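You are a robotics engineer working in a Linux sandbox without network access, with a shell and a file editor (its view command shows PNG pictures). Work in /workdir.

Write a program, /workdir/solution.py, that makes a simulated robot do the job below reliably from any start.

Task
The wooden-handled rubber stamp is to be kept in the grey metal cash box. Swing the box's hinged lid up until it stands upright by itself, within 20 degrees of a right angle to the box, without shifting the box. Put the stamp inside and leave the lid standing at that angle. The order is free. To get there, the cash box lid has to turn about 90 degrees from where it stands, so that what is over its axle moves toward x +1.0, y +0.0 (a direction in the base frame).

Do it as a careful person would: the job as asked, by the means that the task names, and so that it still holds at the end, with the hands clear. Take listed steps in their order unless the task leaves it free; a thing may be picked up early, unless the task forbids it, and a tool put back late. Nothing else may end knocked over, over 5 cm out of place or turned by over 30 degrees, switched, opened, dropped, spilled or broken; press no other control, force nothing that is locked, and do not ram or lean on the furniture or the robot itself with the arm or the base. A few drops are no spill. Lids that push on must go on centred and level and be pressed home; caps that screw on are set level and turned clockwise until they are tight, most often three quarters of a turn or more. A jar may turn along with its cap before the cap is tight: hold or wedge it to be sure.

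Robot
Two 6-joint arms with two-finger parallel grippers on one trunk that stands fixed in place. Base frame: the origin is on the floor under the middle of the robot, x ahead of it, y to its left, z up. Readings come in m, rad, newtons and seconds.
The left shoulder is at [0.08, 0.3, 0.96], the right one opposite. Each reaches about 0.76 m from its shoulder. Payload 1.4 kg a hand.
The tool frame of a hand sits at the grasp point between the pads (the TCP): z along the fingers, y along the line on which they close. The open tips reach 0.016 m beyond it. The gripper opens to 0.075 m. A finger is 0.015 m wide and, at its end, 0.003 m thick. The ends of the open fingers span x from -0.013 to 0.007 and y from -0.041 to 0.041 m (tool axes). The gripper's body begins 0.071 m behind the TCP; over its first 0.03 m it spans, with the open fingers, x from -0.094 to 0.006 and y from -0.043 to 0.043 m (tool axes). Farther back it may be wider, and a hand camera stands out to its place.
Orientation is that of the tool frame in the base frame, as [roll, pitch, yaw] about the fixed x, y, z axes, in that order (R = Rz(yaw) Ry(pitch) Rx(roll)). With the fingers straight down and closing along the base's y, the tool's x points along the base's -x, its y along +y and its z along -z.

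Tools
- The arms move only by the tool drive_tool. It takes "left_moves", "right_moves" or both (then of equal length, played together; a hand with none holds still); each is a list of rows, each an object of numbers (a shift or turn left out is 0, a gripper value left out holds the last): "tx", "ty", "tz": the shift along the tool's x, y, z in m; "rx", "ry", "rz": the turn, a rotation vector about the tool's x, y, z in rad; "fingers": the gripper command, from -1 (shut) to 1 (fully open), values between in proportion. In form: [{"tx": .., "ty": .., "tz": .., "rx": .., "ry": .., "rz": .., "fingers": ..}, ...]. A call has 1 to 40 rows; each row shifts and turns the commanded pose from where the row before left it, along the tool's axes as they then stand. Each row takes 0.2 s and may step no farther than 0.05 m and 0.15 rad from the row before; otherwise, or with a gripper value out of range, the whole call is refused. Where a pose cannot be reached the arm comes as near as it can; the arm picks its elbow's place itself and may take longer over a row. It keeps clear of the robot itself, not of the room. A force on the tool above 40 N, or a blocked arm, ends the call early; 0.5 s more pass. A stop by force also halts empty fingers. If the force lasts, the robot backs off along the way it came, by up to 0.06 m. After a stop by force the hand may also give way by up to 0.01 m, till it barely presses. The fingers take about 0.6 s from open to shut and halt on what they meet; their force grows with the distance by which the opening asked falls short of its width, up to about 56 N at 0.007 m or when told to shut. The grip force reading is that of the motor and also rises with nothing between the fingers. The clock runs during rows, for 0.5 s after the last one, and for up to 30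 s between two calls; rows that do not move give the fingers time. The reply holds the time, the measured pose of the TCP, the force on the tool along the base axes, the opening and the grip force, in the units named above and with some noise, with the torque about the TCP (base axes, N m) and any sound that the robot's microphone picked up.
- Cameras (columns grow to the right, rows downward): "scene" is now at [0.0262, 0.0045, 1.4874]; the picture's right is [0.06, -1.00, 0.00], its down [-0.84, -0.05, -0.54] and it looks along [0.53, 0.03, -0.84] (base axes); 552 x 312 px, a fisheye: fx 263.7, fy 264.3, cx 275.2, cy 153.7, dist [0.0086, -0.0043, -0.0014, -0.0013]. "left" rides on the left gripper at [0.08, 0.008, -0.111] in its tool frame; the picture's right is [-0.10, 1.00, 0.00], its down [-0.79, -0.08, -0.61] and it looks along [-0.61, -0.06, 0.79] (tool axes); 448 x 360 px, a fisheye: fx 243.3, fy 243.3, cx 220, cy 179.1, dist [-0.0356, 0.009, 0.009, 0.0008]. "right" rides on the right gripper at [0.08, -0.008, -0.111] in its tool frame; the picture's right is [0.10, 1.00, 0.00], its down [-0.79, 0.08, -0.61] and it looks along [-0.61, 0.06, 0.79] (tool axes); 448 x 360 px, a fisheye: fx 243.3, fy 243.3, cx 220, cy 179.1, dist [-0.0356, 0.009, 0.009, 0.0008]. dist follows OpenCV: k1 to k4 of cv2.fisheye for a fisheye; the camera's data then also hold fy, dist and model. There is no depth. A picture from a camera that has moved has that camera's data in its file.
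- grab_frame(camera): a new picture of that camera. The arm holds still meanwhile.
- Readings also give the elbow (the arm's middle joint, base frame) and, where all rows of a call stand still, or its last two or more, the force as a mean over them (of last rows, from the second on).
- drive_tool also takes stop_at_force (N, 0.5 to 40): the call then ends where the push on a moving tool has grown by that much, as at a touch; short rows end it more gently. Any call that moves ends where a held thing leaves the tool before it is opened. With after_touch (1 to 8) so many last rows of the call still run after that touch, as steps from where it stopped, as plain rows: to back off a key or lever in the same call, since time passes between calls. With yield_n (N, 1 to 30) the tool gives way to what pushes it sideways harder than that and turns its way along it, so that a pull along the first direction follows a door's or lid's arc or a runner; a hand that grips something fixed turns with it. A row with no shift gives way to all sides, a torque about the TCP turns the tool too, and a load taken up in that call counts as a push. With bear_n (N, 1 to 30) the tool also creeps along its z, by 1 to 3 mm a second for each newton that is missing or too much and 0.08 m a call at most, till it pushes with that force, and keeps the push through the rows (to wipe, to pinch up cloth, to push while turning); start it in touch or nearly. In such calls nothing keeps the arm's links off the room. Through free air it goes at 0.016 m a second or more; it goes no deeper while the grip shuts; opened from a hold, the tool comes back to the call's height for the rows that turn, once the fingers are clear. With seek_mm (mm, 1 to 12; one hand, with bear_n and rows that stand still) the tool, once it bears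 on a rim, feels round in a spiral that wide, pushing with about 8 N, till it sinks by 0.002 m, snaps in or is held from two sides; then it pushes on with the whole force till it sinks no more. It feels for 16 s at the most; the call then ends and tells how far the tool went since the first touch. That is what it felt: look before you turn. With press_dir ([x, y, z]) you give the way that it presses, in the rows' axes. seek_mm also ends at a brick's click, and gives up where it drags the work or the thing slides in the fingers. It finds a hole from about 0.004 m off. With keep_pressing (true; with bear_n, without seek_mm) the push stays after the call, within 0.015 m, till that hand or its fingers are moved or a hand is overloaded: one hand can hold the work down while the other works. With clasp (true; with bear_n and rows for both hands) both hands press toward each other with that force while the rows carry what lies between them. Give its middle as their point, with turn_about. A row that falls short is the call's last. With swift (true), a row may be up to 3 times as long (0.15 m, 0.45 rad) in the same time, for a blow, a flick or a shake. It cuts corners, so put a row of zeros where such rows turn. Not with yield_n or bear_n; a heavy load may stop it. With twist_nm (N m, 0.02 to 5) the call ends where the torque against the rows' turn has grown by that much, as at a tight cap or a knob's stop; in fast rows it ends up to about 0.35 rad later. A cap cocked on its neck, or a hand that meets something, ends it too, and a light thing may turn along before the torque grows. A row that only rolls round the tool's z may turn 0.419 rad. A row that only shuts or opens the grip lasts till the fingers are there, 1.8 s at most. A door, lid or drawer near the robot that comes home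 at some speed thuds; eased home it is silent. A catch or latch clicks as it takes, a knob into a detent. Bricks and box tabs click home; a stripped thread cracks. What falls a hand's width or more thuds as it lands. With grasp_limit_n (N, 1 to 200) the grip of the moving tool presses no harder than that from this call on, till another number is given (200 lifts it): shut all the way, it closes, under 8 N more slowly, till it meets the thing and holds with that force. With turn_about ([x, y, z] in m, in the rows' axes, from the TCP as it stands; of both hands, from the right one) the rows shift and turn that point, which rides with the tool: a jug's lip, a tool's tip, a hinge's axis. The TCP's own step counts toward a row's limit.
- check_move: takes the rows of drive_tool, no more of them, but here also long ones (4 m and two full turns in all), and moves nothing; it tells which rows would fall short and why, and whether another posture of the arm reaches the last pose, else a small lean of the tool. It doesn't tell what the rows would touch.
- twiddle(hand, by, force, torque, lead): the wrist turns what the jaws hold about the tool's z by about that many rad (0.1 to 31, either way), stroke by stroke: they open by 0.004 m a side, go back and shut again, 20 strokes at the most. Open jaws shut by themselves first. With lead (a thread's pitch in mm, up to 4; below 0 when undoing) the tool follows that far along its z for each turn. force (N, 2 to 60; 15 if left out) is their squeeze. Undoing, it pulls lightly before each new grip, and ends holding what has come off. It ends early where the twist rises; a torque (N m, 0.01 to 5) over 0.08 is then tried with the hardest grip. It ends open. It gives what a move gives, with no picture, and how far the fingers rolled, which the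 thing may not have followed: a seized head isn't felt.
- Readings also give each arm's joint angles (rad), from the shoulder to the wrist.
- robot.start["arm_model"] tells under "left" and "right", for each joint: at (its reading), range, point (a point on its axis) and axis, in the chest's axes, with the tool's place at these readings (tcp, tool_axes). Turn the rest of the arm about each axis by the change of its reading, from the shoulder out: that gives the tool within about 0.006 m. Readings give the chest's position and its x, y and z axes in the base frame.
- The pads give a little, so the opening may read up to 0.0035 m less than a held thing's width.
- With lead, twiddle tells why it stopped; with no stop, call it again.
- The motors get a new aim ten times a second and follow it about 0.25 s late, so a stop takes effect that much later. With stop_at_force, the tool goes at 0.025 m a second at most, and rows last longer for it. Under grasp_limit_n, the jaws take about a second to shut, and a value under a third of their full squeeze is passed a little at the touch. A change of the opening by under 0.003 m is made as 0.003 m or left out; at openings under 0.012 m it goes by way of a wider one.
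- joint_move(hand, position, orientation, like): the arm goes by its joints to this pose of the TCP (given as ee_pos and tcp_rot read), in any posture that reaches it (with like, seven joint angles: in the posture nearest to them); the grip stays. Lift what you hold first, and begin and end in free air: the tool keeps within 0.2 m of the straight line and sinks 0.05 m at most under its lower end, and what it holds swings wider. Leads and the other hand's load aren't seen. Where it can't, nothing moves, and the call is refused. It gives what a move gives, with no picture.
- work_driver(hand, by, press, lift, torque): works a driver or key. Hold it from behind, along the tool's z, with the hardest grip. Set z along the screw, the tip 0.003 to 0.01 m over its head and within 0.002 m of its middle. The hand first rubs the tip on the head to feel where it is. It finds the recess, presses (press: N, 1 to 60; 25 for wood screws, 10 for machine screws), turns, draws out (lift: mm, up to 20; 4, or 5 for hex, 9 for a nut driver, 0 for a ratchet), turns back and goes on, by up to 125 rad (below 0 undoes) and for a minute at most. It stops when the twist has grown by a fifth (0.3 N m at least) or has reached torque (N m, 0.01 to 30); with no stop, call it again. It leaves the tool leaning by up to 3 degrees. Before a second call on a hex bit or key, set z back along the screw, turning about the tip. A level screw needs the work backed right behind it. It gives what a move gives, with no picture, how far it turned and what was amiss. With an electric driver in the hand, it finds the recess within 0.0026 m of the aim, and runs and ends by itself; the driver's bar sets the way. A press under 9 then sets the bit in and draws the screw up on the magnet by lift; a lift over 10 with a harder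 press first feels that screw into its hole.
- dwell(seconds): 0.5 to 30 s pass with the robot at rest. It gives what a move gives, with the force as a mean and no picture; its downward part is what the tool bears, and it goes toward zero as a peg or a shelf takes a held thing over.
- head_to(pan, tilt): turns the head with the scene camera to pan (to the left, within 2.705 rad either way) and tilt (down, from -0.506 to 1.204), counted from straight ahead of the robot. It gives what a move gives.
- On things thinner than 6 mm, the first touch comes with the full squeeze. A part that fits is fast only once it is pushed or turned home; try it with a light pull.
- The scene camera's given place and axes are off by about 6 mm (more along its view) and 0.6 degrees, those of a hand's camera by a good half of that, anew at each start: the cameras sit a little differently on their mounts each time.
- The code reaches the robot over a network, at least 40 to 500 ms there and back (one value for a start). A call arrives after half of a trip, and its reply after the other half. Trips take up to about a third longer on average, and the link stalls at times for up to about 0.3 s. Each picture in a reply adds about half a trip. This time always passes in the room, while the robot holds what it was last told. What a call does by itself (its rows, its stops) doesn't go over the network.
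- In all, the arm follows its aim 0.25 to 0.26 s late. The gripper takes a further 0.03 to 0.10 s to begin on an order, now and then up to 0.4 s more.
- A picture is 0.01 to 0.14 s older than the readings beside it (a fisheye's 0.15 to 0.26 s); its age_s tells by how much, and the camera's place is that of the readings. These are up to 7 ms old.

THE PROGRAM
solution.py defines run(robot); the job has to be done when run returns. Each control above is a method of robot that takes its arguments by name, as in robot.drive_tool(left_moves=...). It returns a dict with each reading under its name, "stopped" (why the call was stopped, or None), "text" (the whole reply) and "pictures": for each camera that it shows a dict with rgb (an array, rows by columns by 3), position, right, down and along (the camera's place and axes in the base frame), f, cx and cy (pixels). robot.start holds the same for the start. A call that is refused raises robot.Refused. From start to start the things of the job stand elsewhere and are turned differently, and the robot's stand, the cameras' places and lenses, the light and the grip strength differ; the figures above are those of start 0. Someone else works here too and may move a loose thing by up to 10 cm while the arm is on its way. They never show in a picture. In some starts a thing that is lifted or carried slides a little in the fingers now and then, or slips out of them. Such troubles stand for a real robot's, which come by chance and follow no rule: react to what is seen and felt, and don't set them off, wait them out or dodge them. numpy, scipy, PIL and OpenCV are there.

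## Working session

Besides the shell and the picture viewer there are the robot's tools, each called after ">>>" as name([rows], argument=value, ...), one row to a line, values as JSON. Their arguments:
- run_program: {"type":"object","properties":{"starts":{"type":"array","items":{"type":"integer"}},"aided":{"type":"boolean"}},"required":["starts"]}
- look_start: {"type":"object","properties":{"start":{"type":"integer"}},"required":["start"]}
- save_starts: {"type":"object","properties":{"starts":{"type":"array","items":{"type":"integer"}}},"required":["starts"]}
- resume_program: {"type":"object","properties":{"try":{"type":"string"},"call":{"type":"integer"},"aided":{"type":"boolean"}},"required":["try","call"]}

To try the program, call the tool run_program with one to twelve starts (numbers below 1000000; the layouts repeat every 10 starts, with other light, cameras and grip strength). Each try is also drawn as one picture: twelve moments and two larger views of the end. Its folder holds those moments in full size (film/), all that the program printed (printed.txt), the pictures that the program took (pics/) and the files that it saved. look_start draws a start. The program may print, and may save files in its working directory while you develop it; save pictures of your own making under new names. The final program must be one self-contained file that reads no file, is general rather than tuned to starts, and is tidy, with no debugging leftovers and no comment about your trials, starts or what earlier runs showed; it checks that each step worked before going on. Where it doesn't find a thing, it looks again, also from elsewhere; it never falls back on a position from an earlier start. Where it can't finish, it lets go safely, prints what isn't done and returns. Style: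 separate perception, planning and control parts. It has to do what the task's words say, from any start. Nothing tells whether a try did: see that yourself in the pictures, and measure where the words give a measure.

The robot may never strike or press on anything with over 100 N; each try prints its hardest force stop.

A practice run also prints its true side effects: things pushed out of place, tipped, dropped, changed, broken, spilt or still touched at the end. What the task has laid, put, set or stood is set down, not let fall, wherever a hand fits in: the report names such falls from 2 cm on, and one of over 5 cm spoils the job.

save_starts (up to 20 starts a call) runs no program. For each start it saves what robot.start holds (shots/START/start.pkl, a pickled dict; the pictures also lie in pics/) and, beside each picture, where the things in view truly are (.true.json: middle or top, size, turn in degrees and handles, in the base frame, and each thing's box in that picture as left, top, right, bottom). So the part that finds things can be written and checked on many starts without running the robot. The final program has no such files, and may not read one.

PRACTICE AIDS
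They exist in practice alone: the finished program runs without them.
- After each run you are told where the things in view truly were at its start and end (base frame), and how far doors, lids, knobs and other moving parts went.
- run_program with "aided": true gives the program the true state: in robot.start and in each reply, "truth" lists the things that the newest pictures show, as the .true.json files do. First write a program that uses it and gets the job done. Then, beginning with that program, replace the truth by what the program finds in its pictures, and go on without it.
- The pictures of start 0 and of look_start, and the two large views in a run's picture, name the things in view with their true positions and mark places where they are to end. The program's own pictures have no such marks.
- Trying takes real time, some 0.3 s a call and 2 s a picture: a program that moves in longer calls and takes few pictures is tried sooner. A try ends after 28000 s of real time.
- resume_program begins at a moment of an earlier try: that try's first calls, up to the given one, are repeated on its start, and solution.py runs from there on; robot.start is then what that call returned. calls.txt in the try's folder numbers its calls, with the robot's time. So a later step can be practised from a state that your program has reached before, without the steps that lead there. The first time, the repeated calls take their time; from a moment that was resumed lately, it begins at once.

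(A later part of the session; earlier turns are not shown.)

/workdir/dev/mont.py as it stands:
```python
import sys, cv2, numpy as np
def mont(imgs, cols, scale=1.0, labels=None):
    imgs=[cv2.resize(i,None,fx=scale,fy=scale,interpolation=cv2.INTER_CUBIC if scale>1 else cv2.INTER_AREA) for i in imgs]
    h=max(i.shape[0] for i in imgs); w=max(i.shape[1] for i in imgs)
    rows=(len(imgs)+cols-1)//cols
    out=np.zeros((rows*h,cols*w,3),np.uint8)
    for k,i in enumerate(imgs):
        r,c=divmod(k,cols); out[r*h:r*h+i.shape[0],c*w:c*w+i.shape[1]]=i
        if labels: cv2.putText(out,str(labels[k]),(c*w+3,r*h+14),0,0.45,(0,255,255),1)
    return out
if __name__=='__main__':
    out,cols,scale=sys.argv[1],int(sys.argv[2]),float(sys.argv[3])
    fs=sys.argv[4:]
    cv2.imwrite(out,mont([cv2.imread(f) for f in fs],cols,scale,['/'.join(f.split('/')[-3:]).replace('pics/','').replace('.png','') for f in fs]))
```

View /workdir/view/a.png

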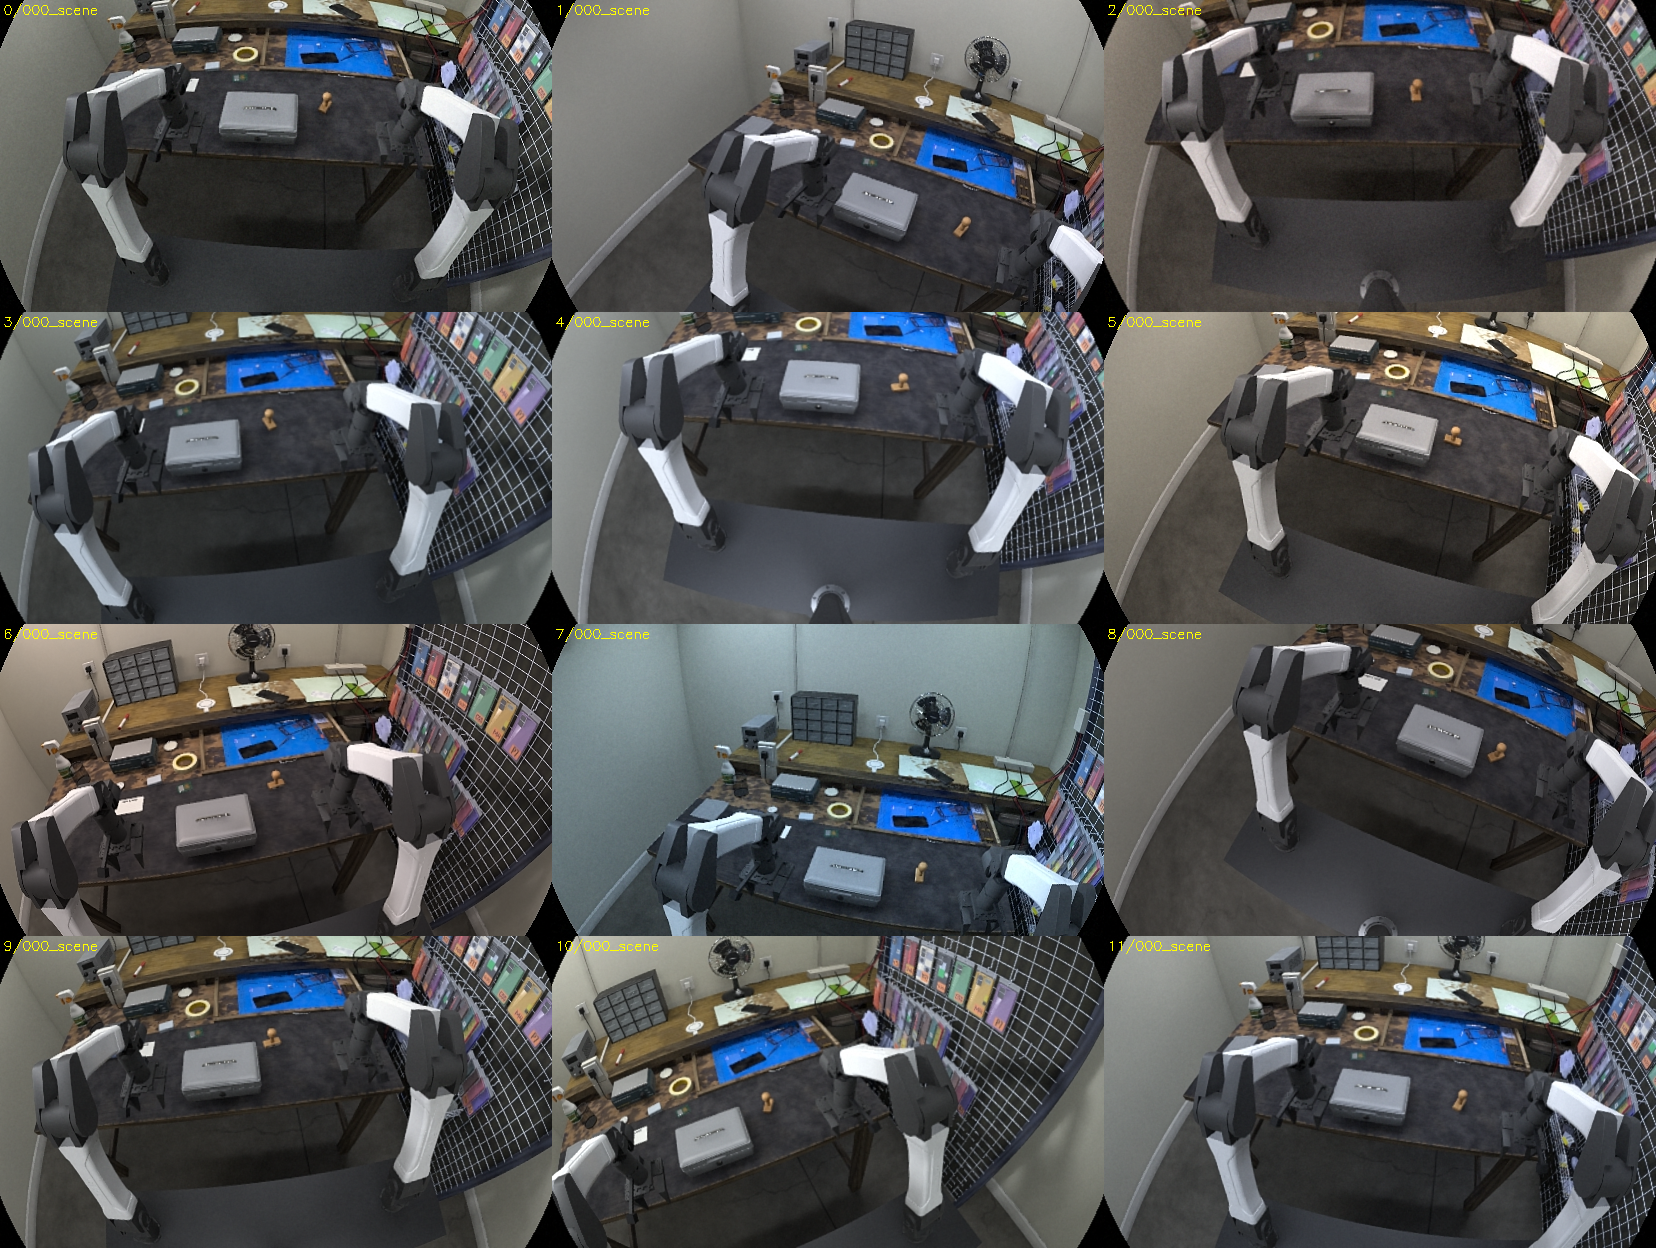

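View /workdir/view/b.png

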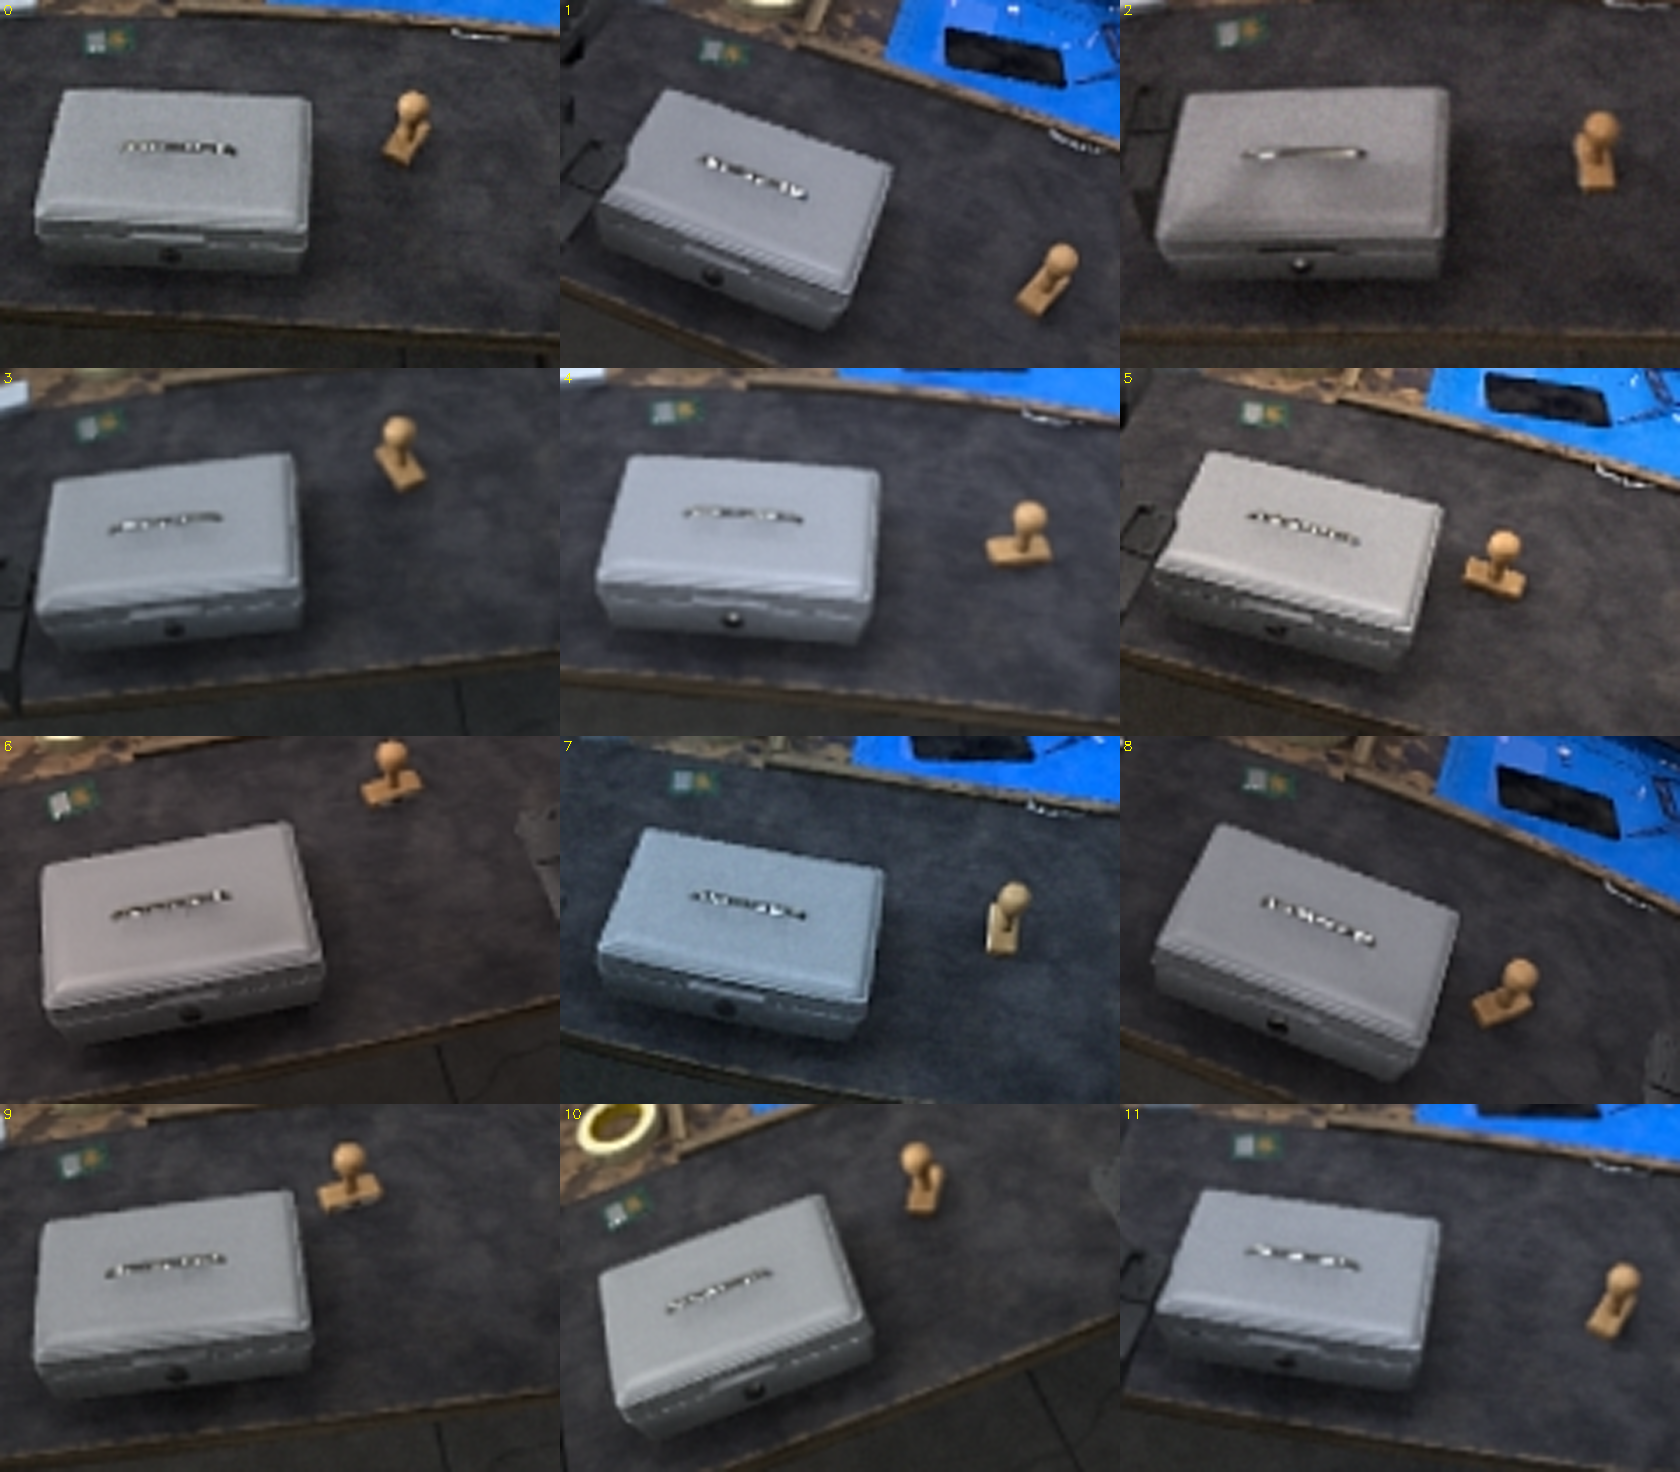

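```bash
cd /workdir; cat > dev/kin.py <<'E'
import numpy as np
from scipy.spatial.transform import Rotation as Rot
from scipy.optimize import least_squares
def rv(v): return Rot.from_rotvec(v).as_matrix()
class Kin:
    def __init__(s,start,side):
        m=start['arm_model'][side]; c=np.array(start['chest position'])
        s.at=np.array(m['at']); s.rng=np.array(m['range']); s.pt=np.array(m['point'])+c; s.ax=np.array(m['axis'])
        s.tcp=np.array(m['tcp'])+c; s.R=np.array(m['tool_axes']).T
        s.idx=[i for i in range(7) if s.rng[i,1]>s.rng[i,0]]
    def fk(s,q,links=False):
        R=np.eye(3); t=np.zeros(3); P=[]
        for i in s.idx:
            P.append(R@s.pt[i]+t)
            Ri=rv(s.ax[i]/np.linalg.norm(s.ax[i])*(q[i]-s.at[i]))
            t=t+R@(s.pt[i]-Ri@s.pt[i]); R=R@Ri
        if links: return R@s.tcp+t,R@s.R,P
        return R@s.tcp+t,R@s.R
    def ik(s,p,R,q0=None):
        q=np.array(s.at if q0 is None else q0,float)
        def res(x):
            q[s.idx]=x; a,B=s.fk(q)
            return np.r_[a-p,0.2*Rot.from_matrix(B@R.T).as_rotvec()]
        lo,hi=s.rng[s.idx].T
        r=least_squares(res,np.clip(q[s.idx],lo+1e-3,hi-1e-3),bounds=(lo,hi))
        q[s.idx]=r.x
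        return q,np.linalg.norm(r.fun)
def tool(heading,tilt,roll):
    D=np.diag([-1.,1,-1]); d=np.radians
    return rv([0,0,d(heading)])@rv([0,-d(tilt),0])@D@rv([0,0,d(roll)])
E
python3 - <<'E'
import sys; sys.path.insert(0,'dev')
from kin import *
import pickle
np.set_printoptions(precision=3,suppress=True,linewidth=150)
d=pickle.load(open('shots/0/start.pkl','rb'))
L=Kin(d,'left'); Rr=Kin(d,'right')
print(Rr.fk(d['right_joint angles']), Rot.from_euler('xyz',d['right_tcp_rot']).as_matrix())
for bx,by in [(0.6,0.1),(0.5,0.15),(0.55,0.05)]:
  for h,t,r in [(0,90,90),(0,90,-90),(0,75,90),(0,75,-90),(-20,75,90),(-20,75,-90),(0,60,0),(0,45,0)]:
    out=[]
    for p in [(bx-0.15,by,0.83),(bx-0.1,by,0.81),(bx+0.07,by,0.97)]:
        q,e=L.ik(np.array(p),tool(h,t,r)); out.append(f'{q[L.idx]} {e:.3f}')
    print(bx,by,h,t,r,'camside',tool(h,t,r)[:,0],*out)
E
```

```text
(array([ 0.394, -0.298,  0.884]), array([[-1.   , -0.008, -0.015],
       [-0.008,  1.   ,  0.005],
       [ 0.015,  0.005, -1.   ]])) [[-1.    -0.009 -0.015]
 [-0.009  1.     0.005]
 [ 0.015  0.006 -1.   ]]
0.6 0.1 0 90 90 camside [-0.  1. -0.] [ 0.838  0.963  2.29  -1.536  2.437 -1.456] 0.021 [ 0.735  1.104  2.095 -1.536  2.326 -1.505] 0.015 [ 0.503  0.918  1.532 -0.879  2.074 -1.571] 0.000
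0.6 0.1 0 90 -90 camside [-0. -1. -0.] [ 0.644  0.805  2.544 -1.536  2.255  1.706] 0.042 [ 0.538  0.962  2.335 -1.536  2.135  1.659] 0.036 [ 0.338  0.811  1.749 -0.989  1.909  1.571] 0.000
0.6 0.1 0 75 90 camside [-0.  1. -0.] [ 0.817  0.791  2.358 -1.206  2.352 -1.302] 0.000 [ 0.718  0.92   2.176 -1.184  2.26  -1.348] 0.000 [ 0.498  0.813  1.434 -0.381  2.05  -1.431] 0.000
0.6 0.1 0 75 -90 camside [-0. -1. -0.] [ 0.598  0.778  2.598 -1.491  2.146  1.745] 0.000 [ 0.51   0.891  2.396 -1.419  2.062  1.714] 0.000 [ 0.335  0.691  1.662 -0.506  1.893  1.66 ] 0.000
0.6 0.1 -20 75 90 camside [ 0.342  0.94  -0.   ] [ 0.695  0.793  2.541 -1.486  1.904 -1.478] 0.000 [ 0.598  0.905  2.348 -1.413  1.811 -1.505] 0.000 [ 0.398  0.711  1.63  -0.509  1.618 -1.558] 0.000
0.6 0.1 -20 75 -90 camside [-0.342 -0.94  -0.   ] [ 0.388  0.775  2.607 -1.536  1.608  1.58 ] 0.003 [ 0.329  0.903  2.39  -1.461  1.551  1.566] 0.000 [ 0.216  0.724  1.608 -0.497  1.442  1.536] 0.000
0.6 0.1 0 60 0 camside [-0.5    0.    -0.866] [ 0.642  0.424  2.343 -0.572  2.116  0.357] 0.000 [ 0.562  0.596  2.168 -0.594  2.05   0.305] 0.000 [0.389 0.816 1.035 0.277 1.906 0.202] 0.000
0.6 0.1 0 45 0 camside [-0.707  0.    -0.707] [ 0.583  0.414  2.116 -0.084  1.971  0.436] 0.000 [ 0.515  0.589  1.935 -0.098  1.927  0.381] 0.000 [0.365 1.165 0.24  0.941 1.823 0.255] 0.011
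0.5 0.15 0 90 90 camside [-0.  1. -0.] [ 1.042  0.802  2.679 -1.536  2.671 -1.233] 0.040 [ 0.875  0.899  2.522 -1.536  2.512 -1.312] 0.044 [ 0.514  0.62   2.139 -1.188  2.085 -1.571] 0.000
0.5 0.15 0 90 -90 camside [-0. -1. -0.] [ 0.908  0.65   2.935 -1.536  2.593  1.95 ] 0.065 [ 0.664  0.728  2.77  -1.536  2.322  1.803] 0.068 [ 0.3    0.54   2.301 -1.271  1.87   1.571] 0.000
0.5 0.15 0 75 90 camside [-0.  1. -0.] [ 0.984  0.736  2.768 -1.483  2.505 -1.2  ] 0.000 [ 0.825  0.865  2.619 -1.536  2.36  -1.297] 0.000 [ 0.507  0.454  2.057 -0.643  2.059 -1.428] 0.000
0.5 0.15 0 75 -90 camside [-0. -1. -0.] [ 0.737  0.593  2.998 -1.536  2.299  1.882] 0.024 [ 0.563  0.721  2.818 -1.536  2.13   1.788] 0.024 [ 0.295  0.354  2.221 -0.732  1.855  1.649] 0.000
0.5 0.15 -20 75 90 camside [ 0.342  0.94  -0.   ] [ 0.856  0.596  2.93  -1.536  2.076 -1.359] 0.025 [ 0.681  0.731  2.764 -1.536  1.907 -1.434] 0.024 [ 0.378  0.371  2.201 -0.739  1.599 -1.563] 0.000
0.5 0.15 -20 75 -90 camside [-0.342 -0.94  -0.   ] [ 0.332  0.497  3.018 -1.536  1.55   1.544] 0.035 [ 0.248  0.693  2.806 -1.536  1.463  1.517] 0.029 [ 0.143  0.393  2.164 -0.719  1.372  1.517] 0.000
0.5 0.15 0 60 0 camside [-0.5    0.    -0.866] [ 0.73   0.126  2.789 -0.686  2.186  0.421] 0.000 [ 0.603  0.349  2.653 -0.82   2.084  0.332] 0.000 [0.369 0.359 1.762 0.004 1.889 0.191] 0.000
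0.5 0.15 0 45 0 camside [-0.707  0.    -0.707] [ 0.636  0.065  2.582 -0.182  2.004  0.481] 0.000 [ 0.535  0.274  2.448 -0.291  1.939  0.397] 0.000 [0.341 0.501 1.385 0.5   1.809 0.246] 0.000
0.55 0.05 0 90 90 camside [-0.  1. -0.] [ 1.042  0.994  2.252 -1.536  2.631 -1.447] 0.015 [ 0.925  1.115  2.086 -1.536  2.512 -1.493] 0.012 [ 0.642  0.872  1.625 -0.926  2.213 -1.571] 0.000
0.55 0.05 0 90 -90 camside [-0. -1. -0.] [ 0.912  0.835  2.549 -1.536  2.532  1.786] 0.036 [ 0.774  0.957  2.376 -1.536  2.386  1.724] 0.035 [ 0.483  0.742  1.891 -1.061  2.053  1.571] 0.000
0.55 0.05 0 75 90 camside [-0.  1. -0.] [ 1.024  0.777  2.309 -1.04   2.541 -1.169] 0.000 [ 0.909  0.906  2.165 -1.089  2.437 -1.25 ] 0.000 [ 0.635  0.757  1.529 -0.394  2.181 -1.382] 0.000
0.55 0.05 0 75 -90 camside [-0. -1. -0.] [ 0.855  0.75   2.614 -1.405  2.388  1.86 ] 0.000 [ 0.733  0.872  2.445 -1.4    2.273  1.799] 0.000 [ 0.477  0.606  1.806 -0.548  2.03   1.704] 0.000
0.55 0.05 -20 75 90 camside [ 0.342  0.94  -0.   ] [ 0.937  0.781  2.533 -1.432  2.136 -1.4  ] 0.000 [ 0.813  0.896  2.372 -1.407  2.018 -1.442] 0.000 [ 0.541  0.64   1.756 -0.558  1.756 -1.521] 0.000
0.55 0.05 -20 75 -90 camside [-0.342 -0.94  -0.   ] [ 0.649  0.736  2.68  -1.536  1.861  1.657] 0.008 [ 0.545  0.89   2.488 -1.536  1.76   1.622] 0.001 [ 0.348  0.614  1.803 -0.584  1.57   1.57 ] 0.000
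0.55 0.05 0 60 0 camside [-0.5    0.    -0.866] [ 0.854  0.409  2.331 -0.448  2.282  0.521] 0.000 [ 0.751  0.568  2.195 -0.523  2.203  0.437] 0.000 [0.519 0.709 1.214 0.235 2.015 0.278] 0.000
0.55 0.05 0 45 0 camside [-0.707  0.    -0.707] [0.779 0.396 2.126 0.001 2.091 0.609] 0.000 [ 0.69   0.554  1.981 -0.051  2.037  0.528] 0.000 [0.486 1.033 0.46  0.925 1.907 0.357] 0.000
```

```bash
cd /workdir; python3 - <<'E'
import sys; sys.path.insert(0,'dev')
from mont import *
def g(f,gam=0.55):
    return (255*(cv2.imread(f)/255.)**gam).astype(np.uint8)
a=g('shots/6/pics/000_scene.png')[130:270,60:190]
b=g('shots/8/pics/000_scene.png')[10:150,170:300]
c=g('shots/6/pics/000_left.png')
cv2.imwrite('view/a.png',mont([cv2.resize(a,None,fx=4,fy=4,interpolation=2),cv2.resize(b,None,fx=4,fy=4,interpolation=2),cv2.resize(c,None,fx=1.3,fy=1.3,interpolation=2)],3))
E
```

```text
(no output)
```

View /workdir/view/a.png

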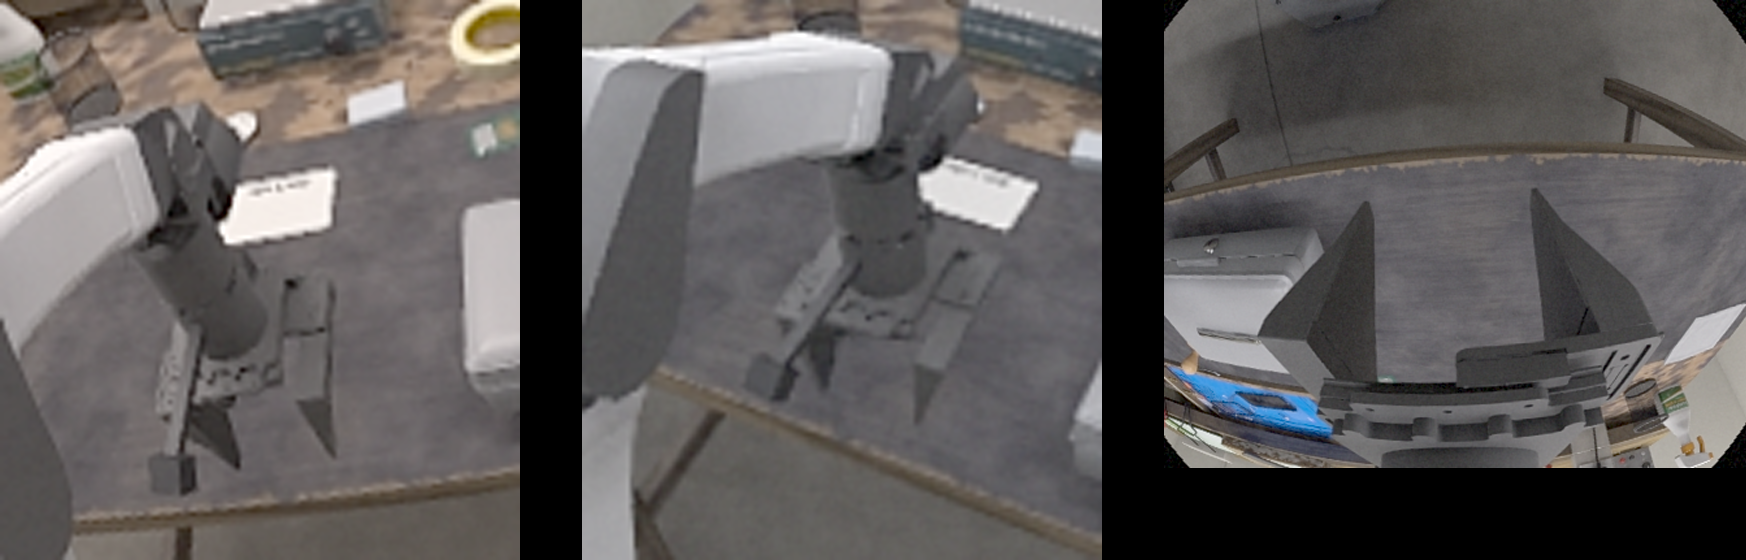

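```bash
cd /workdir; cat > dev/lib0.py <<'E'
np.set_printoptions(precision=4,suppress=True,linewidth=170)
class Arm:
    def __init__(s,robot,side):
        s.robot=robot; s.side=side; s.kin=Kin(robot.start if 'arm_model' in robot.start else robot.start,side); s.take(robot.start); s.cp,s.cR=s.p.copy(),s.R.copy()
    def take(s,r):
        s.last=r; s.p=np.array(r[s.side+'_ee_pos']); s.R=Rot.from_euler('xyz',r[s.side+'_tcp_rot']).as_matrix()
        s.q=np.array(r[s.side+'_joint angles']); s.F=np.array(r[s.side+'_force']); s.open=r[s.side+'_opening']
    def rows(s,poses,fingers=None,step=0.03,ang=0.12):
        rows=[]; p,R=s.cp,s.cR
        for P,Q in poses:
            P=np.array(P,float); w=Rot.from_matrix(R.T@Q).as_rotvec()
            n=max(1,int(np.ceil(max(np.linalg.norm(P-p)/step,np.linalg.norm(w)/ang))))
            d=(P-p)/n
            for k in range(n):
                t=R.T@d; row=dict(zip(('tx','ty','tz','rx','ry','rz'),map(float,np.r_[t,w/n])))
                if fingers is not None: row['fingers']=fingers
                rows.append(row); R=R@rv(w/n)
            p=P
        return rows,p,R
    def go(s,poses,fingers=None,step=0.03,ang=0.12,tag='',**kw):
        rows,p,R=s.rows(poses,fingers,step,ang)
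        for i in range(0,len(rows),40):
            r=s.robot.drive_tool(**{s.side+'_moves':rows[i:i+40]},**kw); s.take(r)
            if r['stopped']: break
        s.cp,s.cR=p,R
        print(tag,s.side,'t',r['time'],'cmd',p,'err',s.p-p,'rot',np.degrees(Rot.from_matrix(s.R@R.T).as_rotvec()).round(2),'F',s.F,'open',s.open,'stop',r['stopped'],list(r.get('pictures',{})),
              [(t['name'],t['centre'],t.get('now'),t.get('yaw'),t.get('tilt')) for t in r.get('truth',[]) if t['name'] in('cash box lid','cash box','rubber stamp')] if isinstance(r.get('truth'),list) else r.get('truth'))
        return r
E
cat > dev/e1.py <<'E'
def run(robot):
    print(robot.start.get('truth'))
    L=Arm(robot,'left'); R=Arm(robot,'right')
    r=robot.head_to(pan=0.0,tilt=0.9); print(r['text'],r.keys(),list(r.get('pictures',{})))
    bx,by=0.6,0.1
    r=L.go([((0.40,0.25,0.96),tool(0,30,30)),((0.42,by+0.02,0.92),tool(0,70,90))],fingers=-1); print(r['text'])
    L.go([((0.42,by+0.02,0.92),tool(0,70,90))])
    L.go([((0.42,by+0.02,0.92),tool(0,70,90))])
    R.go([((0.42,-0.25,0.96),tool(20,30,0)),((0.47,-0.10,0.92),tool(70,45,0))])
    L.go([((0.46,by,0.84),tool(0,70,90))])
    R.go([((0.48,-0.07,0.84),tool(70,45,0))])
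    L.go([((0.48,by-0.04,0.82),tool(0,70,90))])
    robot.grab_frame(camera='right')
    robot.grab_frame(camera='scene')
E
cat dev/kin.py dev/lib0.py dev/e1.py > solution.py
```

```text
(no output)
```

>>> run_program(starts=[0], aided=true)

```text
start 0: the program ran to its end; ended at 14 s after 10 calls; force stops 0; side effects: none; picture: runs/002_start0/film.png
truly, at the start (base frame, m): cash box lid middle [0.598, 0.1, 0.836], turned to -0.0 degrees (shut 0.0, open 105.0); rubber stamp middle [0.695, -0.129, 0.799], turned -28.0 degrees; cash box middle [0.6, 0.1, 0.786], turned -90.0 degrees; job card middle [0.795, 0.45, 0.76], turned -90.0 degrees
truly, at the end (base frame, m): cash box lid middle [0.598, 0.1, 0.836], turned to -0.0 degrees (shut 0.0, open 105.0); rubber stamp middle [0.695, -0.129, 0.799], turned -28.0 degrees; cash box middle [0.6, 0.1, 0.786], turned -90.0 degrees; phone main board middle [0.84, 0.21, 0.761], turned -78.0 degrees
truly, parts that move: cash box lid turns from 0 (shut) to 105 (open) degrees: -0 at the start, -0 to -0 on the way, -0 at the end
.92, 0.01, 1.571]
left_force: [-0.2, 0.1, 3.0]
left_ft_torque: [0.04, 0.11, -0.06]
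left_opening: 0.0
left_gripper_force: 42.4
left_joint angles: [0.836, 0.248, 0.0, 2.484, -0.665, 2.339, -1.201]
left_elbow: [0.1169, 0.237, 1.2162]
right_ee_pos: [0.3935, -0.2979, 0.8844]
right_tcp_rot: [3.136, -0.015, -3.131]
right_force: [-0.2, 0.0, 0.1]
right_ft_torque: [0.02, -0.01, -0.03]
right_opening: 0.0751
right_gripper_force: 0.1
right_joint angles: [0.005, 0.468, 0.0, 1.63, 1.058, 1.566, -0.005]
right_elbow: [0.1991, -0.2988, 1.1959]
left joints allow a turn about the tool's z of: [0.698, -3.316]
chest position: [0.0002, 0.0001, 0.9599]
chest axes: [[1.0, 0.0, 0.0], [0.0, 1.0, 0.0], [0.0, 0.0, 1.0]]
head pan, tilt: [0.0, 0.899]
 left t 6.0 cmd [0.42 0.12 0.92] err [-0.0007 -0.0011  0.0024] rot [-0.57  0.01  0.01] F [0.6 0.  2.1] open 0.0 stop None [] [('cash box lid', [0.598, 0.1, 0.836], -0.0, None, None), ('rubber stamp', [0.695, -0.129, 0.799], None, -28.0, 0), ('cash box', [0.6, 0.1, 0.786], None, -90.0, 0)]
 left t 6.8 cmd [0.42 0.12 0.92] err [-0.0007 -0.0011  0.0024] rot [-0.57  0.01  0.01] F [-0.2 -0.2  2.8] open 0.0 stop None [] [('cash box lid', [0.598, 0.1, 0.836], -0.0, None, None), ('rubber stamp', [0.695, -0.129, 0.799], None, -28.0, 0), ('cash box', [0.6, 0.1, 0.786], None, -90.0, 0)]
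 right t 10.2 cmd [ 0.47 -0.1   0.92] err [-0.0023 -0.0045  0.0013] rot [-0.26  0.34 -0.47] F [-7.6 -1.5 -0.9] open 0.0751 stop None [] [('cash box lid', [0.598, 0.1, 0.836], -0.0, None, None), ('rubber stamp', [0.695, -0.129, 0.799], None, -28.0, 0), ('cash box', [0.6, 0.1, 0.786], None, -90.0, 0)]
 left t 11.6 cmd [0.46 0.1  0.84] err [-0.006   0.0012  0.0022] rot [-0.    0.12  0.18] F [-2.5  0.6  4.3] open 0.0 stop None [] [('cash box lid', [0.598, 0.1, 0.836], -0.0, None, None), ('rubber stamp', [0.695, -0.129, 0.799], None, -28.0, 0), ('cash box', [0.6, 0.1, 0.786], None, -90.0, 0)]
 right t 12.8 cmd [ 0.48 -0.07  0.84] err [0.0033 0.0001 0.0071] rot [ 0.24 -0.45  0.27] F [ 0.9 -1.1  2.8] open 0.0751 stop None [] [('cash box lid', [0.598, 0.1, 0.836], -0.0, None, None), ('rubber stamp', [0.695, -0.129, 0.799], None, -28.0, 0), ('cash box', [0.6, 0.1, 0.786], None, -90.0, 0)]
 left t 13.8 cmd [0.48 0.06 0.82] err [-0.0015  0.0007  0.0054] rot [-0.52 -0.28 -0.22] F [-3.   3.2  4.1] open 0.0 stop None [] [('cash box lid', [0.598, 0.1, 0.836], -0.0, None, None), ('rubber stamp', [0.695, -0.129, 0.799], None, -28.0, 0), ('cash box', [0.6, 0.1, 0.786], None, -90.0, 0)]
```

```bash
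cd /workdir; ls -R runs/002_start0; cat runs/002_start0/calls.txt | cut -c1-200; head -c 3500 runs/002_start0/printed.txt; python3 dev/mont.py view/a.png 2 2 runs/002_start0/pics/00[1-9]*.png
```

```text
runs/002_start0:
calls.txt
film
film.png
pics
printed.txt
solution.py

runs/002_start0/film:
00_0s.png
01_0s.png
02_5s.png
03_5s.png
04_5s.png
05_12s.png
06_12s.png
07_14s.png
08_14s.png
09_14s.png
10_14s.png
11_14s.png

runs/002_start0/pics:
000_left.json
000_left.png
000_right.json
000_right.png
000_scene.json
000_scene.png
011_right.json
011_right.png
012_scene.json
012_scene.png
1 1.1 s head_to
2 5.3 s drive_tool
3 6.0 s drive_tool
4 6.8 s drive_tool
5 10.2 s drive_tool
6 11.6 s drive_tool
7 12.8 s drive_tool
8 13.8 s drive_tool
9 13.8 s grab_frame
10 13.9 s grab_frame
[{'name': 'cash box lid', 'centre': [0.598, 0.1, 0.836], 'handles': [[0.513, 0.1, 0.82]], 'moves': 'turns', 'axis': [0.0, 1.0, 0.0], 'pivot': [0.686, 0.1, 0.814], 'now': -0.0, 'shut_open': [0.0, 105.0]}, {'name': 'rubber stamp', 'centre': [0.695, -0.129, 0.799], 'size': [0.062, 0.032, 0.078], 'yaw': -28.0, 'tilt': 0, 'foot_top_z': [0.76, 0.838], 'handles': [[0.695, -0.129, 0.821]]}, {'name': 'cash box', 'centre': [0.6, 0.1, 0.786], 'size': [0.25, 0.168, 0.053], 'yaw': -90.0, 'tilt': 0, 'foot_top_z': [0.76, 0.813]}, {'name': 'job card', 'centre': [0.795, 0.45, 0.76], 'size': [0.127, 0.076, 0.0], 'yaw': -90.0, 'tilt': 0, 'foot_top_z': [0.76, 0.76]}]
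time: 1.1
left_ee_pos: [0.3969, 0.2996, 0.885]
left_tcp_rot: [3.135, 0.0, 3.133]
left_force: [0.6, 0.4, -0.1]
left_ft_torque: [-0.03, 0.01, 0.01]
left_opening: 0.0751
left_gripper_force: 0.1
left_joint angles: [0.005, 0.466, 0.0, 1.628, 1.047, 1.578, -0.003]
left_elbow: [0.199, 0.299, 1.1961]
right_ee_pos: [0.3935, -0.2979, 0.8844]
right_tcp_rot: [3.136, -0.015, -3.131]
right_force: [0.0, 0.5, 0.6]
right_ft_torque: [-0.02, 0.04, 0.02]
right_opening: 0.0751
right_gripper_force: 0.0
right_joint angles: [0.005, 0.468, 0.0, 1.63, 1.058, 1.566, -0.005]
right_elbow: [0.1991, -0.2988, 1.1959]
chest position: [0.0002, 0.0001, 0.9599]
chest axes: [[1.0, 0.0, 0.0], [0.0, 1.0, 0.0], [0.0, 0.0, 1.0]]
head pan, tilt: [0.0, 0.899] dict_keys(['stopped', 'text', 'time', 'left_ee_pos', 'left_tcp_rot', 'left_force', 'left_ft_torque', 'left_opening', 'left_gripper_force', 'left_joint angles', 'left_elbow', 'right_ee_pos', 'right_tcp_rot', 'right_force', 'right_ft_torque', 'right_opening', 'right_gripper_force', 'right_joint angles', 'right_elbow', 'chest position', 'chest axes', 'head pan, tilt', 'truth', 'pictures']) []
 left t 5.3 cmd [0.42 0.12 0.92] err [-0.0008 -0.0011  0.0028] rot [-0.57  0.01  0.01] F [-0.2  0.1  3. ] open 0.0 stop None [] [('cash box lid', [0.598, 0.1, 0.836], -0.0, None, None), ('rubber stamp', [0.695, -0.129, 0.799], None, -28.0, 0), ('cash box', [0.6, 0.1, 0.786], None, -90.0, 0)]
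time: 5.3
left_ee_pos: [0.4192, 0.1189, 0.9228]
left_tcp_rot: [1.92, 0.01, 1.571]
left_force: [-0.2, 0.1, 3.0]
left_ft_torque: [0.04, 0.11, -0.06]
left_opening: 0.0
left_gripper_force: 42.4
left_joint angles: [0.836, 0.248, 0.0, 2.484, -0.665, 2.339, -1.201]
left_elbow: [0.1169, 0.237, 1.2162]
right_ee_pos: [0.3935, -0.2979, 0.8844]
right_tcp_rot: [3.136, -0.015, -3.131]
right_force: [-0.2, 0.0, 0.1]
right_ft_torque: [0.02, -0.01, -0.03]
right_opening: 0.0751
right_gripper_force: 0.1
right_joint angles: [0.005, 0.468, 0.0, 1.63, 1.058, 1.566, -0.005]
right_elbow: [0.1991, -0.2988, 1.1959]
left joints allow a turn about the tool's z of: [0.698, -3.316]
chest position: [0.0002, 0.0001, 0.9599]
chest axes: [[1.0, 0.0, 0.0], [0.0, 1.0, 0.0], [0.0, 0.0, 1.0]]
head pan, tilt: [0.0, 0.899]
 left t 6.0 cmd [0.42 0.12 0.92] err [-0.0007 -0.0011  0.0024] rot [-0.57  0.01  0.01] F [0.6 0.  2.1] open 0.0 stop None [] [('cash box lid', [0.598, 0.1, 0.836], -0.0, None, None), ('rubber stamp', [0.695, -0.129, 0.799], None, -28.0, 0), ('cash box', [0.6, 0.1, 0.786], None, -90.0, 0)]
 left t 6.8 cmd [0.42 0.12 0.92] err [-0.0007 -0.0011  0.0024] rot [-0.57  0.01  0.01] F [-0.2 -0.2  2.8] open 0.0 stop None [] [('cash box lid', [0.598, 0.1, 0.836], -0.0, None, None), ('rubber stamp', [0.695, -0.129, 0.799], None, -28.0, 0), ('cash box', [0.6, 0.1, 0.786], None, -90.0, 0)]
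 right t 10.2 cmd [ 0.47 -0.1   0.92] err [-0.0023 -0.[ WARN:0@0.012] global loadsave.cpp:275 findDecoder imread_('runs/002_start0/pics/00[1-9]*.png'): can't open/read file: check file path/integrity
Traceback (most recent call last):
  File "/workdir/dev/mont.py", line 14, in <module>
    cv2.imwrite(out,mont([cv2.imread(f) for f in fs],cols,scale,['/'.join(f.split('/')[-3:]).replace('pics/','').replace('.png','') for f in fs]))
                    ~~~~^^^^^^^^^^^^^^^^^^^^^^^^^^^^^^^^^^^^^^^^^^^^^^^^^^^^^^^^^^^^^^^^^^^^^^^^^^^^^^^^^^^^^^^^^^^^^^^^^^^^^^^^^^^^^^^^^^^^^^^^^
  File "/workdir/dev/mont.py", line 3, in mont
    imgs=[cv2.resize(i,None,fx=scale,fy=scale,interpolation=cv2.INTER_CUBIC if scale>1 else cv2.INTER_AREA) for i in imgs]
          ~~~~~~~~~~^^^^^^^^^^^^^^^^^^^^^^^^^^^^^^^^^^^^^^^^^^^^^^^^^^^^^^^^^^^^^^^^^^^^^^^^^^^^^^^^^^^^^^^
cv2.error: OpenCV(4.12.0) /io/opencv/modules/imgproc/src/resize.cpp:4208: error: (-215:Assertion failed) !ssize.empty() in function 'resize'
```

View /workdir/runs/002_start0/film.png

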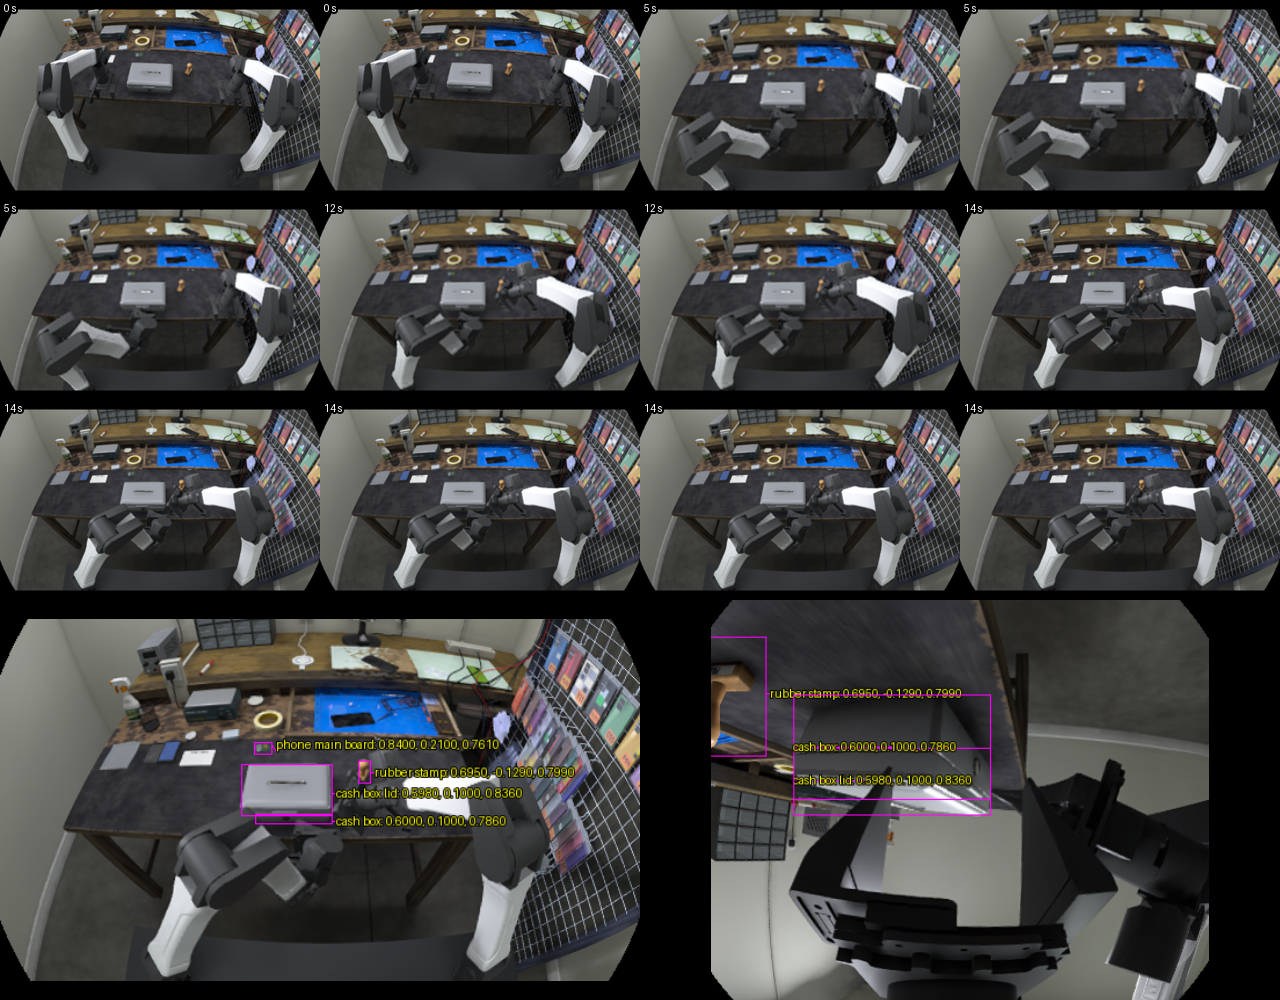

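View /workdir/view/a.png

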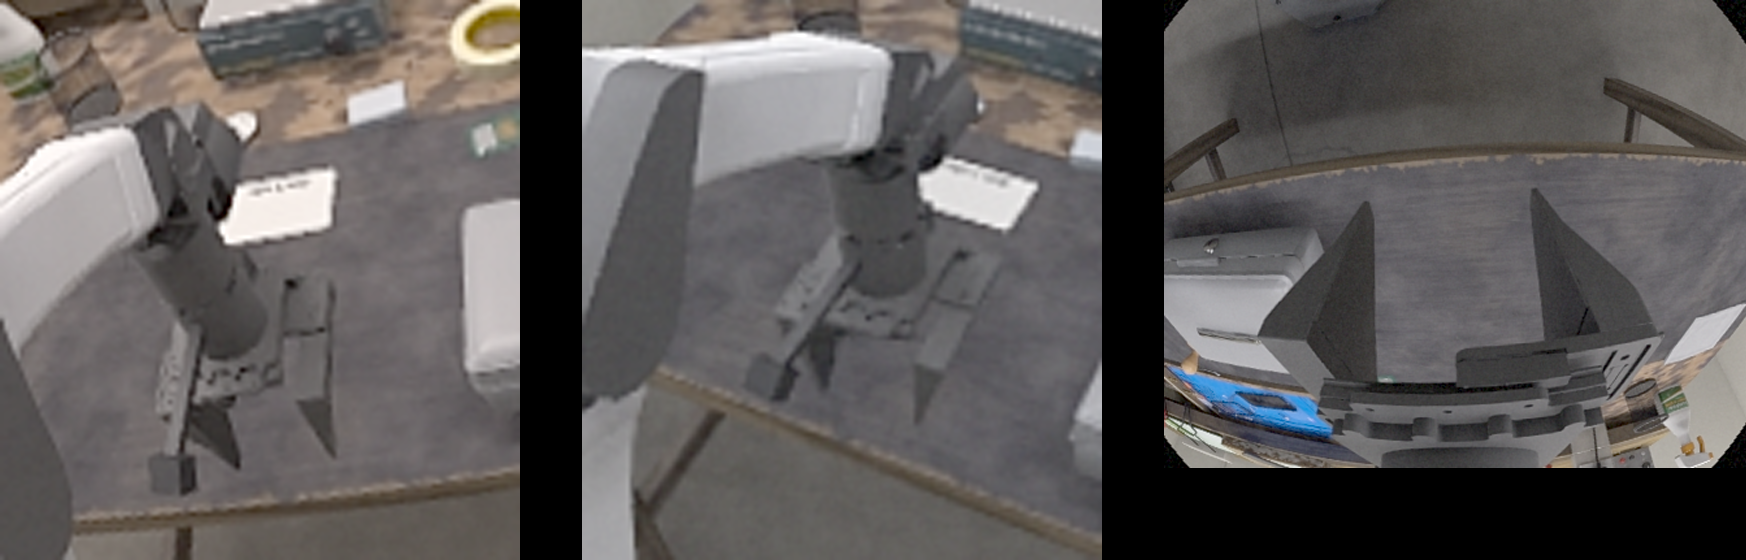

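```bash
cd /workdir; cat > dev/e1.py <<'E'
def run(robot):
    L=Arm(robot,'left'); R=Arm(robot,'right')
    r=robot.head_to(pan=0.0,tilt=0.9)
    g=lambda c: robot.grab_frame(camera=c)
    bx,by=0.6,0.1
    r=L.go([((0.40,0.25,0.96),tool(0,30,30)),((0.42,by+0.02,0.92),tool(0,70,90))],fingers=1); g('left'); g('scene')
    L.go([((0.45,by+0.02,0.86),tool(0,70,90))]); g('left')
    L.go([((0.47,by,0.85),tool(0,75,90))]); g('left')
    L.go([((0.47,by,0.85),tool(0,75,90))]*4,fingers=-0.95); g('left')
    L.go([((0.475,by+0.02,0.81),tool(0,78,90))]); g('left')
    L.go([((0.475,by-0.04,0.80),tool(-10,75,90))]); g('left')
    R.go([((0.40,-0.28,0.96),tool(20,20,0)),((0.44,-0.16,0.82),tool(85,25,0))]); g('right')
    R.go([((0.44,-0.16,0.90),tool(85,25,0)),((0.55,-0.18,0.90),tool(15,40,0))]); g('right')
    R.go([((0.63,-0.147,0.87),tool(15,52,0))]); g('right'); g('scene')
E
cat dev/kin.py dev/lib0.py dev/e1.py > solution.py
```

```text
(no output)
```

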